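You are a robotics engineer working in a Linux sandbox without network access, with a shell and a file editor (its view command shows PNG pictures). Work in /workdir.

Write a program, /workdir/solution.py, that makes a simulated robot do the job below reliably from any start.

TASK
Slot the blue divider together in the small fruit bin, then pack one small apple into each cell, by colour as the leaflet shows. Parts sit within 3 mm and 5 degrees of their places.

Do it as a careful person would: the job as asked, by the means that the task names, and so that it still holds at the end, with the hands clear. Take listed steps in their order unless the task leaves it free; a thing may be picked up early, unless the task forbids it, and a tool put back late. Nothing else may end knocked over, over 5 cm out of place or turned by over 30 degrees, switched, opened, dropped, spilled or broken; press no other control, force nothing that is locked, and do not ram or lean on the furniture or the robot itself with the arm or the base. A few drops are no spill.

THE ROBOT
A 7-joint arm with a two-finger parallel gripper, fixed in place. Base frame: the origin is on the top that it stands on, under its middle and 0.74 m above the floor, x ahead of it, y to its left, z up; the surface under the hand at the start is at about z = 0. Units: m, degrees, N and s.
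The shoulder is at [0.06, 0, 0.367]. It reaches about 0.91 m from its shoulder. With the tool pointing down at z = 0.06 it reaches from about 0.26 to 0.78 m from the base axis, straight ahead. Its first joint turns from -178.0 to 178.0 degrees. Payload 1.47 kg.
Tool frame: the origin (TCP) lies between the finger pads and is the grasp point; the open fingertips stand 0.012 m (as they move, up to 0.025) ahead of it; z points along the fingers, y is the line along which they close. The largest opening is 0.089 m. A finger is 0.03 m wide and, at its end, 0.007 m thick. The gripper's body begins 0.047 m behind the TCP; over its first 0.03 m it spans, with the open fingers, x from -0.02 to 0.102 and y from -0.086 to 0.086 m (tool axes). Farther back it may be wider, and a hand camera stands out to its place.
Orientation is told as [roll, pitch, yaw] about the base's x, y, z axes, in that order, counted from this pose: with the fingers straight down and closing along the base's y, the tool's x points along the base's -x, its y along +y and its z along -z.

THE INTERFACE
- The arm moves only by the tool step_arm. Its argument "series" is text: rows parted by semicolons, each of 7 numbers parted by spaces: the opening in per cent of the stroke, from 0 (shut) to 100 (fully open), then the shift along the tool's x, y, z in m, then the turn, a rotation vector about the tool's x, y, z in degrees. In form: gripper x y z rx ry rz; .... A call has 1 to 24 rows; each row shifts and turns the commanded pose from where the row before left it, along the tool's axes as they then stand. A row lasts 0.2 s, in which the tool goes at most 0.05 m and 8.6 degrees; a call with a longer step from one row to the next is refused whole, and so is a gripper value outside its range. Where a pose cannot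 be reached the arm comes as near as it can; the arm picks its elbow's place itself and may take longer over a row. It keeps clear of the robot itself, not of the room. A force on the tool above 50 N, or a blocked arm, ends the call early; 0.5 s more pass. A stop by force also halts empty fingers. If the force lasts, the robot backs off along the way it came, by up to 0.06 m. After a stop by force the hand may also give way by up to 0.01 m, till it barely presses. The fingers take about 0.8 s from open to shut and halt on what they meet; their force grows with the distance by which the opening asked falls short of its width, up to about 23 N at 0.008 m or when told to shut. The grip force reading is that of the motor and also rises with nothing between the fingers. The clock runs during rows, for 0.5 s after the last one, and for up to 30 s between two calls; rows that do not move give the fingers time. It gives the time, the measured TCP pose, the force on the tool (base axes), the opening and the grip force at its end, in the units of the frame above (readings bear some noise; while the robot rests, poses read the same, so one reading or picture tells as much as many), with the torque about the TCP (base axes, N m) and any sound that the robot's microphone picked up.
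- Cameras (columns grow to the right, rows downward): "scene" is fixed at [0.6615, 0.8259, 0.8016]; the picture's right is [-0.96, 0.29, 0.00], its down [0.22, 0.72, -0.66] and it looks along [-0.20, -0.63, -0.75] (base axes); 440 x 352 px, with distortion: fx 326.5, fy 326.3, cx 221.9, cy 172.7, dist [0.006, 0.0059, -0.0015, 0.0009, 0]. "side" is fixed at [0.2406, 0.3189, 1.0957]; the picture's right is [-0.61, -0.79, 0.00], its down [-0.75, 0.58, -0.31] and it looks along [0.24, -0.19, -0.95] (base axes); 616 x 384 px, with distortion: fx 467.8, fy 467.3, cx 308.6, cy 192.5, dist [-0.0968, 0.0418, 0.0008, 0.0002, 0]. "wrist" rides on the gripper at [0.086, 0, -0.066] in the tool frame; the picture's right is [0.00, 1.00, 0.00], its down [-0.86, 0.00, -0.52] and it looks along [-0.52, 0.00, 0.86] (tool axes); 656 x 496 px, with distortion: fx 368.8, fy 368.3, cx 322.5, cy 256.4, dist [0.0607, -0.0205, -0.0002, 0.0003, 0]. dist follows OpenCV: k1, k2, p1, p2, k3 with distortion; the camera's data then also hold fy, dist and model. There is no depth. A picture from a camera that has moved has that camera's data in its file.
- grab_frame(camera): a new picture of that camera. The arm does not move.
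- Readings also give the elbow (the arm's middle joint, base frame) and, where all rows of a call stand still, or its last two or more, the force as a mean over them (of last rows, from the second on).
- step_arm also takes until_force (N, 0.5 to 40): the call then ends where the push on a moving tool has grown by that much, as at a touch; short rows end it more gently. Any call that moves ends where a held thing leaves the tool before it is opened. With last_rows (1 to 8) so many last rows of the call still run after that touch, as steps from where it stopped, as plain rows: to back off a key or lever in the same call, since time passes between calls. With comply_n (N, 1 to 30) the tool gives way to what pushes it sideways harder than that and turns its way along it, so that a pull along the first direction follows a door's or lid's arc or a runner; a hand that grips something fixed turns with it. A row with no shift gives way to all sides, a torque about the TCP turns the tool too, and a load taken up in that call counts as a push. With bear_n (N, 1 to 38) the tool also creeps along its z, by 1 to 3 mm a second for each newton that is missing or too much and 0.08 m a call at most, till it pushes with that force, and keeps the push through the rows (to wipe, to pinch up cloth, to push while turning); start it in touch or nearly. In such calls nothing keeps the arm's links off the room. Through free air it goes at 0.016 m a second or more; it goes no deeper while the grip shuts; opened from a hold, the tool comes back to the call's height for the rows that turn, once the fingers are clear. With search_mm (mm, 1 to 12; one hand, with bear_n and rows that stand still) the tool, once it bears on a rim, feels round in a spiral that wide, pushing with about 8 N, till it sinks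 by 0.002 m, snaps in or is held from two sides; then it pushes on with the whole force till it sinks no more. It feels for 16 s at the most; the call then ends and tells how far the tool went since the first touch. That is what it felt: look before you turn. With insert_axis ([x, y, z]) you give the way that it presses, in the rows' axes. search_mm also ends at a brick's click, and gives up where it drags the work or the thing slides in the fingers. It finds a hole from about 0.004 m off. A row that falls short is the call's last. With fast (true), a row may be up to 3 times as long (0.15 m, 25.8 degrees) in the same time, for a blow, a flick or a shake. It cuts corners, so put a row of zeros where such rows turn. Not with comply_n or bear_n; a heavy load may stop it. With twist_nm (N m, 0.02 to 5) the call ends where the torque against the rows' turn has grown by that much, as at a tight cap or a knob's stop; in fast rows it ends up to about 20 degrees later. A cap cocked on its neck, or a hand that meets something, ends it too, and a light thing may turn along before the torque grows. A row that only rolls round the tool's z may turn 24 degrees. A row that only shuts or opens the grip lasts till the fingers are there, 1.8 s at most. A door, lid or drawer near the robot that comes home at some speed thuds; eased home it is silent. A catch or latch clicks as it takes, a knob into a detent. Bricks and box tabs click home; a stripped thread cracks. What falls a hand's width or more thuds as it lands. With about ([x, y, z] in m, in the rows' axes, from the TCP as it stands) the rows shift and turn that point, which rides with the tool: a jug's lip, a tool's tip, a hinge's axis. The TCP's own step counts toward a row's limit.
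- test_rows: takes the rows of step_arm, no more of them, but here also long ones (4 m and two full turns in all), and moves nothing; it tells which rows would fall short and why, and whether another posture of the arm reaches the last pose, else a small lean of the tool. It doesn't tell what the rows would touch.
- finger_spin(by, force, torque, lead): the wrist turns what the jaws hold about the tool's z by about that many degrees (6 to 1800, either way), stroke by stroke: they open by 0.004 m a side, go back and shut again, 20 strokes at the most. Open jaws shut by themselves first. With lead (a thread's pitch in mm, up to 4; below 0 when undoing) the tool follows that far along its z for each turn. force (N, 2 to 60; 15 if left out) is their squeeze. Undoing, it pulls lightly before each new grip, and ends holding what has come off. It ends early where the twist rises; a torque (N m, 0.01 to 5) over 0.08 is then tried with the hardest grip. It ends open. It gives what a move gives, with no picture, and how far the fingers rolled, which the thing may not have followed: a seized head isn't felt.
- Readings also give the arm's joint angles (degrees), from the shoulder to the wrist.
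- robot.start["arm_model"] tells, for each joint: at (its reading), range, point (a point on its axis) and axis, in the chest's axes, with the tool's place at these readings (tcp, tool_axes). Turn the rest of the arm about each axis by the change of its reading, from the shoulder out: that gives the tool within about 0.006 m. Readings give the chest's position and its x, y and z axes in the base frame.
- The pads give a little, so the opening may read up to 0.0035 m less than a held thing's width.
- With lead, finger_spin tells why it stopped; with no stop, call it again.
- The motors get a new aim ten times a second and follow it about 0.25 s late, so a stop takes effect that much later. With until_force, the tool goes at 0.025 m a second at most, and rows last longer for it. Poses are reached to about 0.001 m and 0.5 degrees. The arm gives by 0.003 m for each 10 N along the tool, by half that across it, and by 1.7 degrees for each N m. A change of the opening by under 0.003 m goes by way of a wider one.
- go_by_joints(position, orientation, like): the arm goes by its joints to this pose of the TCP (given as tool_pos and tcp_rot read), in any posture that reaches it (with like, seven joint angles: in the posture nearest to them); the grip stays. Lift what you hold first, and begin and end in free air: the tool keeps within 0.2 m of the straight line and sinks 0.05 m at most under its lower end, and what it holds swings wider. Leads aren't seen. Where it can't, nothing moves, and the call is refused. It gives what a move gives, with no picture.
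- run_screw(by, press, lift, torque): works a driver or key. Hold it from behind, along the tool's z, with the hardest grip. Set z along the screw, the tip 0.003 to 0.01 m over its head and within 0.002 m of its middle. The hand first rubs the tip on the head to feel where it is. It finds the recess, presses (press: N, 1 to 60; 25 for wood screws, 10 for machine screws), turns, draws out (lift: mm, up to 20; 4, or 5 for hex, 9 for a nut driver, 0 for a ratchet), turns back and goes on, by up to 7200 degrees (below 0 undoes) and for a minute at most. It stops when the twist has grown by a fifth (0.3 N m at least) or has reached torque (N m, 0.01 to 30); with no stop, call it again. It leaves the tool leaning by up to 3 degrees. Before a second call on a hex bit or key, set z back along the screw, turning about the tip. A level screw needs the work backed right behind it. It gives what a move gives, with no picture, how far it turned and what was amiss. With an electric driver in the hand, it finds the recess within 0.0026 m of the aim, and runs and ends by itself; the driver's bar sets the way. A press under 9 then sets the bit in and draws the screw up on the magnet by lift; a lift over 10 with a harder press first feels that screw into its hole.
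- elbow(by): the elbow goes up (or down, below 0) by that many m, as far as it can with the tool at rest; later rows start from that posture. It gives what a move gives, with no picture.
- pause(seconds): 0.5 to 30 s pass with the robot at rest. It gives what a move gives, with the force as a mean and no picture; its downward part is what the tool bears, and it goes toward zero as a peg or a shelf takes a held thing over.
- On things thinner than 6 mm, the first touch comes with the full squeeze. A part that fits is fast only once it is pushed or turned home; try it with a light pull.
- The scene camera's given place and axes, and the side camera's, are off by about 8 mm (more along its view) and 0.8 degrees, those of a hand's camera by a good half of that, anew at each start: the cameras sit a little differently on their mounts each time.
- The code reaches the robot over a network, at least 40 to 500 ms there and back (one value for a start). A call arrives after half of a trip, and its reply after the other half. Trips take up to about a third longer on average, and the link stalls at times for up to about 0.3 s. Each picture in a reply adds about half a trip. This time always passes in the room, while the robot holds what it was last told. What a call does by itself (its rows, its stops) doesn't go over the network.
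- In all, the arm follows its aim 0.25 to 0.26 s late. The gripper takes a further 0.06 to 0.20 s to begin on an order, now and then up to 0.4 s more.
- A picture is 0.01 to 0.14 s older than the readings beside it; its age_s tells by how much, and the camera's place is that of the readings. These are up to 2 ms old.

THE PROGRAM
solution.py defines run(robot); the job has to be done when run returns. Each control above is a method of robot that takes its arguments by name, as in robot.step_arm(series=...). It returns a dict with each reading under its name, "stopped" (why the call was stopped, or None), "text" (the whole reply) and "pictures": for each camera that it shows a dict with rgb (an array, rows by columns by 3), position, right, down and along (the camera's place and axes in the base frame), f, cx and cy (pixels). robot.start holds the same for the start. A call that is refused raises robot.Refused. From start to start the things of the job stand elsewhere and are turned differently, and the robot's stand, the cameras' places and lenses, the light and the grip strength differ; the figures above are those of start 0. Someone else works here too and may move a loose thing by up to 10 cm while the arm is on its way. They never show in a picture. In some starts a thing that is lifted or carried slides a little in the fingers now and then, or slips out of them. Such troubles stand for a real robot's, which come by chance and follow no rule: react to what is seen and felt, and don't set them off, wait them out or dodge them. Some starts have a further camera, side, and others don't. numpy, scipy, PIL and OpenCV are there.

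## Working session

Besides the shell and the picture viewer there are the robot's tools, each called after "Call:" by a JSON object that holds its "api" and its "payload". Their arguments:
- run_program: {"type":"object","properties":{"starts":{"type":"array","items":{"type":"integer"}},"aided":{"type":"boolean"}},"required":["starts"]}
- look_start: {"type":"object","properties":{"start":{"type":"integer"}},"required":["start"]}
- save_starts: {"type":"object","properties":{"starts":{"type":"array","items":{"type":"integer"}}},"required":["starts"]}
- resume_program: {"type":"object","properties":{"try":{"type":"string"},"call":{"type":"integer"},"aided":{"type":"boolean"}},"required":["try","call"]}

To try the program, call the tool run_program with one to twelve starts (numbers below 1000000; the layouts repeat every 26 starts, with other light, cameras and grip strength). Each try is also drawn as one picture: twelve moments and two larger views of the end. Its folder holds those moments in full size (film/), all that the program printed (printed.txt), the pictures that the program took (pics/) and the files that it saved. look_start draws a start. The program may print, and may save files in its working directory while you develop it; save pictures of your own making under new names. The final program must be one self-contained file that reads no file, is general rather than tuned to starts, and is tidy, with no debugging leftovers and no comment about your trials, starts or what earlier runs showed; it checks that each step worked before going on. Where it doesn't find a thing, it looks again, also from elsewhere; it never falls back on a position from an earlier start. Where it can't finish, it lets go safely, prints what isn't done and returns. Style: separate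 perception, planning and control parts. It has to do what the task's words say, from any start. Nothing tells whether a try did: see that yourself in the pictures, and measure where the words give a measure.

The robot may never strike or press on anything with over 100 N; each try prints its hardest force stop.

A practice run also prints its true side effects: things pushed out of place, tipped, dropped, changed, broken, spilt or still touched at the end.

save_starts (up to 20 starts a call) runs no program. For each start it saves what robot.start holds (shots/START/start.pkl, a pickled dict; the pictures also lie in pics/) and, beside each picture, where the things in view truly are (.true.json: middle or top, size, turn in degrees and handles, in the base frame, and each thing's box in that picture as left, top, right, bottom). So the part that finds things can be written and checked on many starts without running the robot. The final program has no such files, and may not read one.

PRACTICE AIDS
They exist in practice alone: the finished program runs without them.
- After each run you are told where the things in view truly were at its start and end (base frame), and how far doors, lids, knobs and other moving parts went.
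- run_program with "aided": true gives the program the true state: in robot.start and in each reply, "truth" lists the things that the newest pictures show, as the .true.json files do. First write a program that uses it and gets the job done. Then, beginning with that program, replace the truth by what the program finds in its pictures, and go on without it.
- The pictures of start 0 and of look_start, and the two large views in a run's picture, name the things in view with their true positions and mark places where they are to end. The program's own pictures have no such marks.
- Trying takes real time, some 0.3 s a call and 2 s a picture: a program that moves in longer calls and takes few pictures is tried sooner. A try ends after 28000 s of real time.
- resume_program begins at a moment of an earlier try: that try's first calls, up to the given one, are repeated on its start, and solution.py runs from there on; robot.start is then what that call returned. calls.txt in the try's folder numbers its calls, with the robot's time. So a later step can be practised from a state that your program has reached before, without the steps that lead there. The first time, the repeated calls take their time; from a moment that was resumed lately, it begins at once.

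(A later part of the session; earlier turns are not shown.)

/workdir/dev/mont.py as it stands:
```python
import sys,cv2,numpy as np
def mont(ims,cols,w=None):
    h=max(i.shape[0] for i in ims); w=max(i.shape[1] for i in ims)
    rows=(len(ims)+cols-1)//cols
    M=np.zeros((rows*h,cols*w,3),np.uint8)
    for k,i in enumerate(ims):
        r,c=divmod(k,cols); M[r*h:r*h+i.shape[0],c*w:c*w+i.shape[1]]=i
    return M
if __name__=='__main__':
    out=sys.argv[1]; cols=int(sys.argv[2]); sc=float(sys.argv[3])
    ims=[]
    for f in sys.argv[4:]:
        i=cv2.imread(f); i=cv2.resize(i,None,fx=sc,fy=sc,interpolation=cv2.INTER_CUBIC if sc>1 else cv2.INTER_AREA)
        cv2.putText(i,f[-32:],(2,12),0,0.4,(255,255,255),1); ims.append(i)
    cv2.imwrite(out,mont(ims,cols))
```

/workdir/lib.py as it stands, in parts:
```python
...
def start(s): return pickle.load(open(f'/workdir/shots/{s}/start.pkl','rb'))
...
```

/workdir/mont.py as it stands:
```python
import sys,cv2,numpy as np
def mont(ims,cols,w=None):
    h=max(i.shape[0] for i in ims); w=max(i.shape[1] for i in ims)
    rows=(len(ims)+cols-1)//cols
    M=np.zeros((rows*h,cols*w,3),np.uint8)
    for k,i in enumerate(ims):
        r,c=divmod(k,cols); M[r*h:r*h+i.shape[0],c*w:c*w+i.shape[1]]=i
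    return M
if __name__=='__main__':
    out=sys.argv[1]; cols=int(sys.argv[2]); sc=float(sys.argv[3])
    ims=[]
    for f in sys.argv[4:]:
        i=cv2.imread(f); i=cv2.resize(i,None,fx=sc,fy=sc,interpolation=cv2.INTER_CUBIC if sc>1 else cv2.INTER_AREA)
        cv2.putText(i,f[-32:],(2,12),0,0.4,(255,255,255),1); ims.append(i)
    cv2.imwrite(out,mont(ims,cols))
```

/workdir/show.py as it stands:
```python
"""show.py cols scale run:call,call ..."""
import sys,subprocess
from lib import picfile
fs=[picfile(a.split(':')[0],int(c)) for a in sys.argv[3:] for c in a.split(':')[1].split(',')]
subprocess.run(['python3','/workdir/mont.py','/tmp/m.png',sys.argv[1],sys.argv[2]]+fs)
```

```bash
cd /workdir; ls runs/016_start4 runs/016_start4/film | head -30; cat > dig.sh <<'E'
#!/bin/bash
for d in runs/$1*; do echo "== $d"; grep -E "SETBACK|STOP|TEXT|NOT THERE|Traceback|Error|SLID|LOST|!!" $d/log.txt | cut -c1-${2:-190}; done
E
chmod +x dig.sh; ./dig.sh 016; grep -h "close" runs/016*/log.txt | cut -c1-120 | head -70
```

```text
runs/016_start4:
calls.txt
film
film.png
log.txt
pics
printed.txt
solution.py

runs/016_start4/film:
00_0s.png
01_25s.png
02_47s.png
03_88s.png
04_117s.png
05_148s.png
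06_186s.png
07_237s.png
08_293s.png
09_386s.png
10_480s.png
11_578s.png
== runs/016_start18
== runs/016_start26
== runs/016_start27
[192 334s]   TEXT ["out of reach, approached as far as the arm can: row 12 (row 12: the arm would meet the robot's body; short by 0.006 m and 1.0 degrees)"]
[343 599s]   TEXT ['out of reach, approached as far as the arm can: row 10 (row 10: joint 1, 2 at its end (1 is at the shoulder); short by 0.013 m and 2.0 degrees)']
[345 601s]   TEXT ['out of reach, approached as far as the arm can: row 1 (row 1: joint 1, 2 at its end (1 is at the shoulder); short by 0.01 m and 7.0 degrees)']
[346 602s]   TEXT ['out of reach, approached as far as the arm can: row 1 (row 1: joint 1, 2 at its end (1 is at the shoulder); short by 0.013 m and 6.0 degrees)']
[347 603s]   TEXT ['out of reach, approached as far as the arm can: row 1 (row 1: joint 1, 2 at its end (1 is at the shoulder); short by 0.014 m and 6.0 degrees)']
[348 604s]   TEXT ['out of reach, approached as far as the arm can: row 1 (row 1: joint 1, 2 at its end (1 is at the shoulder); short by 0.014 m and 6.0 degrees)']
[350 605s]   TEXT ['out of reach, approached as far as the arm can: row 1 (row 1: joint 1, 2 at its end (1 is at the shoulder); short by 0.005 m and 1.0 degrees)']
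[351 607s] SETBACK the fingers missed the apple
== runs/016_start31
[61 92s] SETBACK the strip did not enter its grooves
[201 334s]   TEXT ['out of reach, approached as far as the arm can: row 4 (row 4: joint 1 at its end (1 is at the shoulder); short by 0.012 m and 6.0 degrees)']
[202 334s]   TEXT ['out of reach, approached as far as the arm can: row 1 (row 1: joint 1 at its end (1 is at the shoulder); short by 0.016 m and 2.0 degrees)']
[203 335s]   TEXT ['out of reach, approached as far as the arm can: row 1 (row 1: joint 1 at its end (1 is at the shoulder); short by 0.015 m and 2.0 degrees)']
[204 336s]   TEXT ['out of reach, approached as far as the arm can: row 1 (row 1: joint 1 at its end (1 is at the shoulder); short by 0.024 m and 2.0 degrees)']
[206 337s]   TEXT ['out of reach, approached as far as the arm can: row 1 (row 1: joint 1 at its end (1 is at the shoulder); short by 0.003 m and 0.0 degrees)']
[207 339s] SETBACK the fingers missed the apple
[213 348s]   TEXT ['out of reach, approached as far as the arm can: row 3 (row 3: joint 1 at its end (1 is at the shoulder); short by 0.012 m and 4.0 degrees)']
[214 349s]   TEXT ['out of reach, approached as far as the arm can: row 1 (row 1: joint 1 at its end (1 is at the shoulder); short by 0.017 m and 1.0 degrees)']
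[215 350s]   TEXT ['out of reach, approached as far as the arm can: row 1 (row 1: joint 1 at its end (1 is at the shoulder); short by 0.017 m and 1.0 degrees)']
[216 350s]   TEXT ['out of reach, approached as far as the arm can: row 1 (row 1: joint 1 at its end (1 is at the shoulder); short by 0.016 m and 1.0 degrees)']
[218 352s]   TEXT ['out of reach, approached as far as the arm can: row 2 (row 2: joint 1 at its end (1 is at the shoulder); short by 0.005 m and 0.0 degrees)']
[219 353s] SETBACK the fingers missed the apple
[225 363s]   TEXT ['out of reach, approached as far as the arm can: row 3 (row 3: joint 1 at its end (1 is at the shoulder); short by 0.013 m and 4.0 degrees)']
[226 364s]   TEXT ['out of reach, approached as far as the arm can: row 1 (row 1: joint 1 at its end (1 is at the shoulder); short by 0.017 m and 1.0 degrees)']
[227 364s]   TEXT ['out of reach, approached as far as the arm can: row 1 (row 1: joint 1 at its end (1 is at the shoulder); short by 0.017 m and 1.0 degrees)']
[228 365s]   TEXT ['out of reach, approached as far as the arm can: row 1 (row 1: joint 1 at its end (1 is at the shoulder); short by 0.017 m and 1.0 degrees)']
[230 367s]   TEXT ['out of reach, approached as far as the arm can: row 2 (row 2: joint 1 at its end (1 is at the shoulder); short by 0.006 m and 0.0 degrees)']
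[231 368s] SETBACK the fingers missed the apple
[233 372s]   TEXT ["out of reach, approached as far as the arm can: row 12 (row 12: the arm would meet the robot's body; short by 0.004 m and 0.0 degrees)"]
[237 378s]   TEXT ['out of reach, approached as far as the arm can: row 3 (row 3: joint 1 at its end (1 is at the shoulder); short by 0.012 m and 4.0 degrees)']
[238 378s]   TEXT ['out of reach, approached as far as the arm can: row 1 (row 1: joint 1 at its end (1 is at the shoulder); short by 0.017 m and 1.0 degrees)']
[239 379s]   TEXT ['out of reach, approached as far as the arm can: row 1 (row 1: joint 1 at its end (1 is at the shoulder); short by 0.018 m and 1.0 degrees)']
[240 380s]   TEXT ['out of reach, approached as far as the arm can: row 1 (row 1: joint 1 at its end (1 is at the shoulder); short by 0.017 m and 1.0 degrees)']
[242 381s]   TEXT ['out of reach, approached as far as the arm can: row 3 (row 3: joint 1 at its end (1 is at the shoulder); short by 0.005 m and 0.0 degrees)']
[243 383s] SETBACK the fingers missed the apple
[249 393s]   TEXT ['out of reach, approached as far as the arm can: row 3 (row 3: joint 1 at its end (1 is at the shoulder); short by 0.014 m and 4.0 degrees)']
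[250 393s]   TEXT ['out of reach, approached as far as the arm can: row 1 (row 1: joint 1 at its end (1 is at the shoulder); short by 0.014 m and 1.0 degrees)']
[251 394s]   TEXT ['out of reach, approached as far as the arm can: row 1 (row 1: joint 1 at its end (1 is at the shoulder); short by 0.023 m and 2.0 degrees)']
[252 395s]   TEXT ['out of reach, approached as far as the arm can: row 1 (row 1: joint 1 at its end (1 is at the shoulder); short by 0.023 m and 2.0 degrees)']
[254 397s]   TEXT ['out of reach, approached as far as the arm can: row 6 (row 6: joint 1 at its end (1 is at the shoulder); short by 0.005 m and 0.0 degrees)']
[255 399s] SETBACK the fingers missed the apple
== runs/016_start39
== runs/016_start4
[277 490s] SETBACK the fingers met something beside the apple
[288 510s] SETBACK the fingers met something beside the apple
[298 530s] SETBACK the fingers met something beside the apple
[308 550s] SETBACK the fingers met something beside the apple
[319 571s] SETBACK the fingers met something beside the apple
[139 240s] close (-1, -1) [-1.6261  2.2001] apple-truth [-0.6209 -0.3602  0.5175]
[156 270s] close (-1, -1) [-0.4274 -0.4266] apple-truth [-1.3022  1.1829  0.5175]
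[180 308s] close (-1, 1) [ 1.2939 -0.4167] apple-truth [-0.7534 -1.8895  0.5175]
[201 341s] close (1, -1) [-0.5897 -0.2781] apple-truth [-0.7625  0.9994  0.5175]
[222 375s] close (1, 1) [-0.7717 -0.7286] apple-truth [-0.7507 -1.1042  0.5175]
[243 407s] close (-1, 0) [ 2.3532 -1.8608] apple-truth [-1.3413  0.9438 -0.4825]
[261 439s] close (-1, 0) [ 0.6021 -1.2987] apple-truth [-0.0781 -0.0423 -0.4825]
[282 473s] close (0, -1) [-0.331  -0.0284] apple-truth [-1.2184 -0.0334 -0.4825]
[304 508s] close (0, 1) [0.6433 0.5351] apple-truth [ 0.2862  1.4902 -0.4825]
[325 541s] close (1, 0) [0.124  0.4737] apple-truth [ 0.6869  0.1865 -0.4825]
[350 577s] close (0, 0) [0.3084 0.3506] apple-truth [ 0.1775 -0.1754  0.5175]
[141 236s] close (-1, -1) [ 0.369  -1.6088] apple-truth [-0.4012 -0.2676  0.7252]
[162 273s] close (-1, 1) [0.1982 1.4372] apple-truth [-0.2182  0.648   0.7252]
[183 310s] close (1, -1) [0.572  0.3326] apple-truth [0.5908 0.5117 0.7252]
[203 346s] close (1, 1) [-1.2168  0.2033] apple-truth [-0.0796 -0.2864  0.7252]
[225 378s] close (-1, 0) [ 0.0736 -0.2427] apple-truth [ 0.5582 -0.0721 -0.2748]
[247 415s] close (0, -1) [-0.0144 -0.8109] apple-truth [ 1.0076  1.6052 -0.2748]
[269 452s] close (0, 1) [0.1767 0.3406] apple-truth [ 1.0704 -0.0802 -0.2748]
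[291 488s] close (1, 0) [ 0.3837 -0.0484] apple-truth [ 0.1347  0.1392 -0.2748]
[314 522s] close (0, 0) [0.4661 0.5003] apple-truth [ 0.5243 -0.7294  0.7252]
[148 259s] close (-1, -1) [-0.1332 -0.4018] apple-truth [-0.3937  0.1364  0.3073]
[172 300s] close (-1, 1) [ 0.9316 -1.7948] apple-truth [0.6285 1.691  0.3073]
[191 331s] close (-1, 1) [-0.4242 -0.272 ] apple-truth [0.1713 1.4726 0.3073]
[212 369s] close (1, -1) [0.8314 0.5137] apple-truth [-0.7427 -0.3969  0.3073]
[233 406s] close (1, 1) [-0.7455 -2.3017] apple-truth [1.527  0.1674 0.3073]
[252 441s] close (1, 1) [ 0.6099 -0.6649] apple-truth [-0.5242  0.024   0.3073]
[273 477s] close (-1, 0) [ 0.0884 -0.0196] apple-truth [-0.3073 -1.1919 -0.6927]
[295 517s] close (0, -1) [-0.3338 -0.5213] apple-truth [-0.8305  2.2286 -0.6927]
[320 556s] close (0, 1) [4.3683 3.286 ] apple-truth [-1.5055 -0.9759 -0.6927]
[342 595s] close (0, 1) [0.0794 0.3372] apple-truth [-0.2326  0.8348 -0.6927]
[377 654s] close (1, 0) [1.0043 0.5844] apple-truth [-1.0564 -0.0415 -0.6927]
[398 688s] close (0, 0) [ 0.7425 -1.147 ] apple-truth [-0.3313  0.3709  0.3073]
[173 288s] close (-1, -1) [0.2509 0.1896] apple-truth [-0.1056 -0.7553  0.1835]
[198 327s] close (-1, 1) [ 0.5603 -0.4502] apple-truth [-0.5829 -1.7194  0.1835]
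[152 254s] close (-1, -1) [0.1231 0.2497] apple-truth [-0.0733  0.7854  0.1311]
[175 297s] close (-1, 1) [ 0.8566 -0.2899] apple-truth [-1.1649  1.0196  0.1311]
[198 336s] close (1, -1) [-0.5097  0.8201] apple-truth [-0.0257 -0.8135  0.1311]
[222 379s] close (1, 1) [ 3.0033 -0.6774] apple-truth [-1.3241 -0.0392  0.1311]
[241 414s] close (1, 1) [ 0.3808 -0.5426] apple-truth [-0.6402 -0.4493  0.1311]
[264 449s] close (-1, 0) [0.7584 0.6177] apple-truth [-1.3724 -0.4529 -0.8689]
[286 489s] close (0, -1) [-0.3128 -0.7157] apple-truth [ 0.1166  0.496  -0.8689]
[310 531s] close (0, 1) [-0.2229  1.2887] apple-truth [ 0.3416 -0.1065 -0.8689]
[332 569s] close (1, 0) [ 0.6632 -1.079 ] apple-truth [-0.9937  0.6462 -0.8689]
[357 609s] close (0, 0) [-0.2642  0.8939] apple-truth [-0.9268 -0.6064  0.1311]
[145 254s] close (-1, -1) [0.7466 4.0476] apple-truth [3.7108 0.1644 0.6352]
[163 288s] close (-1, -1) [-1.6544 -1.5482] apple-truth [ 0.7324 -0.6073  0.6352]
[181 320s] close (-1, -1) [0.1956 0.3527] apple-truth [ 0.1691 -1.0352  0.6352]
[204 362s] close (-1, 1) [ 0.0928 -1.5826] apple-truth [-0.2879 -1.7174  0.6352]
[226 401s] close (1, -1) [ 0.3586 -0.3528] apple-truth [0.3065 1.4389 0.6352]
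[248 439s] close (1, 1) [-1.6363 -0.5315] apple-truth [-0.687  -1.2303  0.6352]
[269 475s] close (-1, 0) [-0.4649  1.3831] apple-truth [-0.1749  1.2956 -0.3648]
```

```bash
cd /workdir && awk -F'[][ ]' '$2>=269 && $2<=290' runs/016_start4/log.txt | cut -c1-200; echo; awk -F'[][ ]' '$2>=44 && $2<=90' runs/016_start31/log.txt | cut -c1-200; python3 show.py 3 0.8 016_start4:271,276,282 016_start31:52,57,61
```

```text
[269 475s] close (-1, 0) [-0.4649  1.3831] apple-truth [-0.1749  1.2956 -0.3648]
[271 480s] apple yellow [ 0.1381 -0.1325  0.0296]
[276 488s]   there? [ 0.8029 -1.5502  0.    ]
[277 490s] SETBACK the fingers met something beside the apple
[280 495s] bin moved [-0.0536 -0.089   0.    ] -0.02
[280 495s] packed r(1, 1)[-0.1  0.8] r(1, -1)[ 1.8 -1.4] r(-1, 1)[-0.9 -0.3] r(-1, -1)[-1.5 -0.9] y(-1, 0)[-0.5  1.6]
[282 500s] apple yellow [ 0.1379 -0.1328  0.0296]
[287 508s]   there? [ 1.0484 -1.1462  0.    ]
[288 510s] SETBACK the fingers met something beside the apple

[45 68s] strips [('short', array([0.3486, 0.1804, 0.0297]), -135.9, 1), ('long', array([0.2355, 0.2971, 0.0297]), -136.0, 0), ('short', array([0.2727, 0.2587, 0.0297]), -136.0, -1)]
[52 79s] gripped strip 0.0029 [-0.066  0.    20.617] polar [59.4102  0.345   0.0504 15.3789  0.      0.    ]
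[53 79s]   truth in hand [ 0.0002 -0.0002  0.0203] tilt 0
[55 83s]   truth in hand [0.0005 0.0001 0.0204] tilt 0
[57 87s]   truth in hand [0.0004 0.0002 0.0206] tilt 0
[59 89s] hover error [-0.237  -0.536   0.5005  0.1003 -0.2999  0.1222]
[60 92s] inserted [ -0.1644  -0.2626 -44.7995   0.0998   0.2001   0.1217]
[61 92s]   truth in hand [ 0.0007 -0.0007  0.0201] tilt 2
[61 92s] SETBACK the strip did not enter its grooves
[69 111s] bin moved [-0.0012  0.0538  0.    ] -0.01
[71 118s] pressed 0.0 -0.1
[74 122s] strips [('long', array([0.2366, 0.2963, 0.0297]), -136.0, -1), ('short', array([0.3489, 0.1803, 0.0297]), -135.8, 0), ('short', array([0.2731, 0.2583, 0.0297]), -135.9, -1)]
[80 132s] gripped strip 0.0028 [ 0.241   0.     20.2201] polar [59.1623  0.3448  0.0504 15.1207  0.      0.    ]
[81 132s]   truth in hand [0.0011 0.0007 0.0199] tilt 0
[83 135s]   truth in hand [0.0013 0.0003 0.0193] tilt 0
[85 139s]   truth in hand [0.0011 0.0002 0.0193] tilt 0
[88 143s] hover error [-0.494  -0.0339  0.7036  0.0002  0.1    -0.191 ]
[89 148s] inserted [-0.7898 -0.321   0.1036 -0.0003 -0.2    -0.191 ]
[90 148s]   truth in hand [ 0.0016 -0.0001  0.0198] tilt 0
```

View /tmp/m.png

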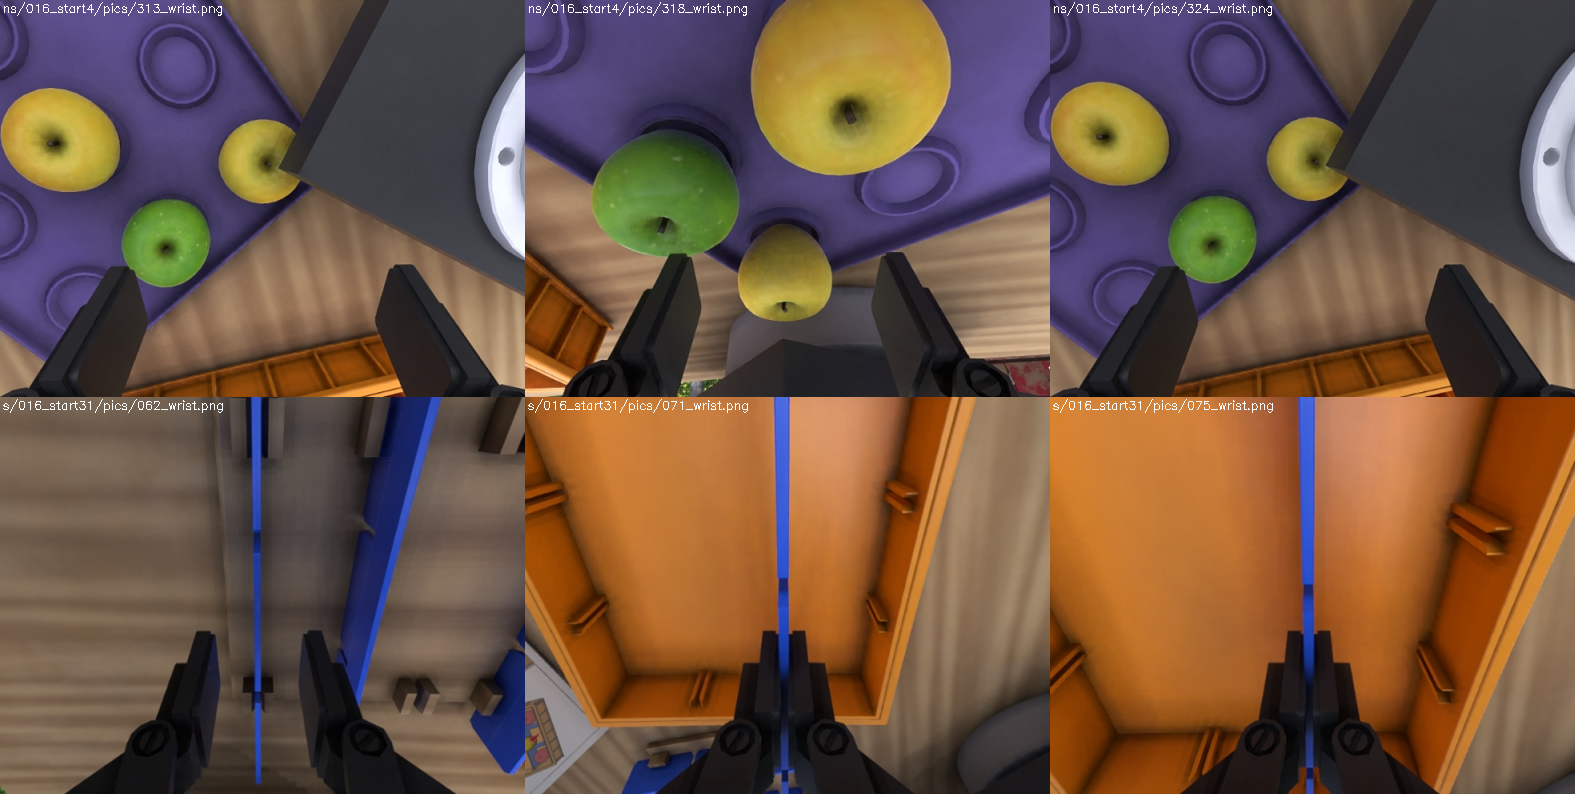

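```bash
cd /workdir && cat > slides.py <<'E'
import sys,re,glob,numpy as np
for f in sorted(glob.glob(f'runs/{sys.argv[1]}*/log.txt')):
    first=None;n=0
    for l in open(f):
        if 'gripped' in l: first=None; g=l[:60].strip(); n+=1; shown=False
        if 'truth in hand' in l:
            v=np.array(re.findall(r'\[([^\]]*)\]',l)[1].split(),float)*1000; t=float(l.split()[-1])
            if first is None: first=(v,t)
            elif (np.abs(v-first[0]).max()>2.2 or abs(t-first[1])>3) and not shown: print(f.split('/')[1],g,'|',l.split(']')[0],first,'->',v.round(1),t); shown=True
E
python3 slides.py 01
cat > dev/e7.py <<'E'

def run(robot):
    print(robot.start["joint angles"], robot.start["tool_pos"], robot.start["tcp_rot"], robot.start["elbow"])
E
cat src/[0-8]*.py dev/e7.py > solution.py; sed -n 197,201p runs/016_start31/calls.txt; python3 mont.py /tmp/m.png 4 1 runs/016_start31/film/*
```

```text
014_start15 [31 44s] gripped strip 0.0033 [-2.7353  0.     20.2539] pola | [36 50s (array([-3.4, -2.2, 20.8]), 0.0) -> [-2.9  2.5 20.5] 0.0
014_start15 [103 166s] gripped strip 0.0033 [-3.2334  0.     19.2666] po | [108 173s (array([-5.8,  6.2, 15.6]), 15.0) -> [-2.8 -3.3 18.1] 0.0
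014_start4 [57 96s] gripped strip 0.0027 [ 0.6828  0.     19.3046] pola | [62 103s (array([-2.6,  3.6, 18.9]), 8.0) -> [-0.2  0.2 19.1] 0.0
016_start18 [230 386s] gripped apple 0.0522 [-0.1622  0.     13.7825] po | [234 392s (array([ 1. ,  0.2, 13.3]), 1.0) -> [ 0.8  1.  13.4] 6.0
016_start18 [289 485s] gripped apple 0.0539 [-0.5176  0.     13.2825] po | [290 485s (array([-1.2, -0.1, 12.8]), 0.0) -> [-0.3  0.2 35.8] 0.0
016_start26 [32 47s] gripped strip 0.0059 [ 0.5299  0.     23.0655] pola | [35 50s (array([ 0.9,  1.9, 21.2]), 17.0) -> [ 0.5 -0.2 21.4] 26.0
016_start26 [101 168s] gripped strip 0.003 [ 0.1376  0.     20.5955] pol | [106 175s (array([-0.3,  0.3, 18.4]), 16.0) -> [-0.  -0.5 18.8] 0.0
016_start26 [254 430s] gripped apple 0.0525 [-0.834   0.     13.4748] po | [255 430s (array([-1. , -0.1, 13.2]), 0.0) -> [-1.  -0.1 36.2] 0.0
016_start27 [304 532s] gripped apple 0.0531 [-0.991   0.     13.7927] po | [305 532s (array([-0.9, -0.5, 13.1]), 1.0) -> [-0.6  1.  36.1] 0.0
016_start31 [30 45s] gripped strip 0.0028 [ 1.3924  0.     21.5178] pola | [39 59s (array([ 2.1, -0. , 21.2]), 0.0) -> [ 1.9 -0.2 19.1] 11.0
016_start39 [294 506s] gripped apple 0.0526 [ 1.3949  0.     12.1689] po | [295 506s (array([ 1.8, -0.3, 11.3]), 0.0) -> [ 1.6 -0.2 34.3] 0.0
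016_start4 [55 94s] gripped strip 0.0026 [-0.8336  0.     20.1719] pola | [60 101s (array([-1.7,  0.4, 20. ]), 8.0) -> [-1.3  0.1 20.5] 0.0
197 327.0 s step_arm
198 327.1 s grab_frame
199 331.2 s step_arm
200 331.3 s grab_frame
201 333.6 s step_arm
```

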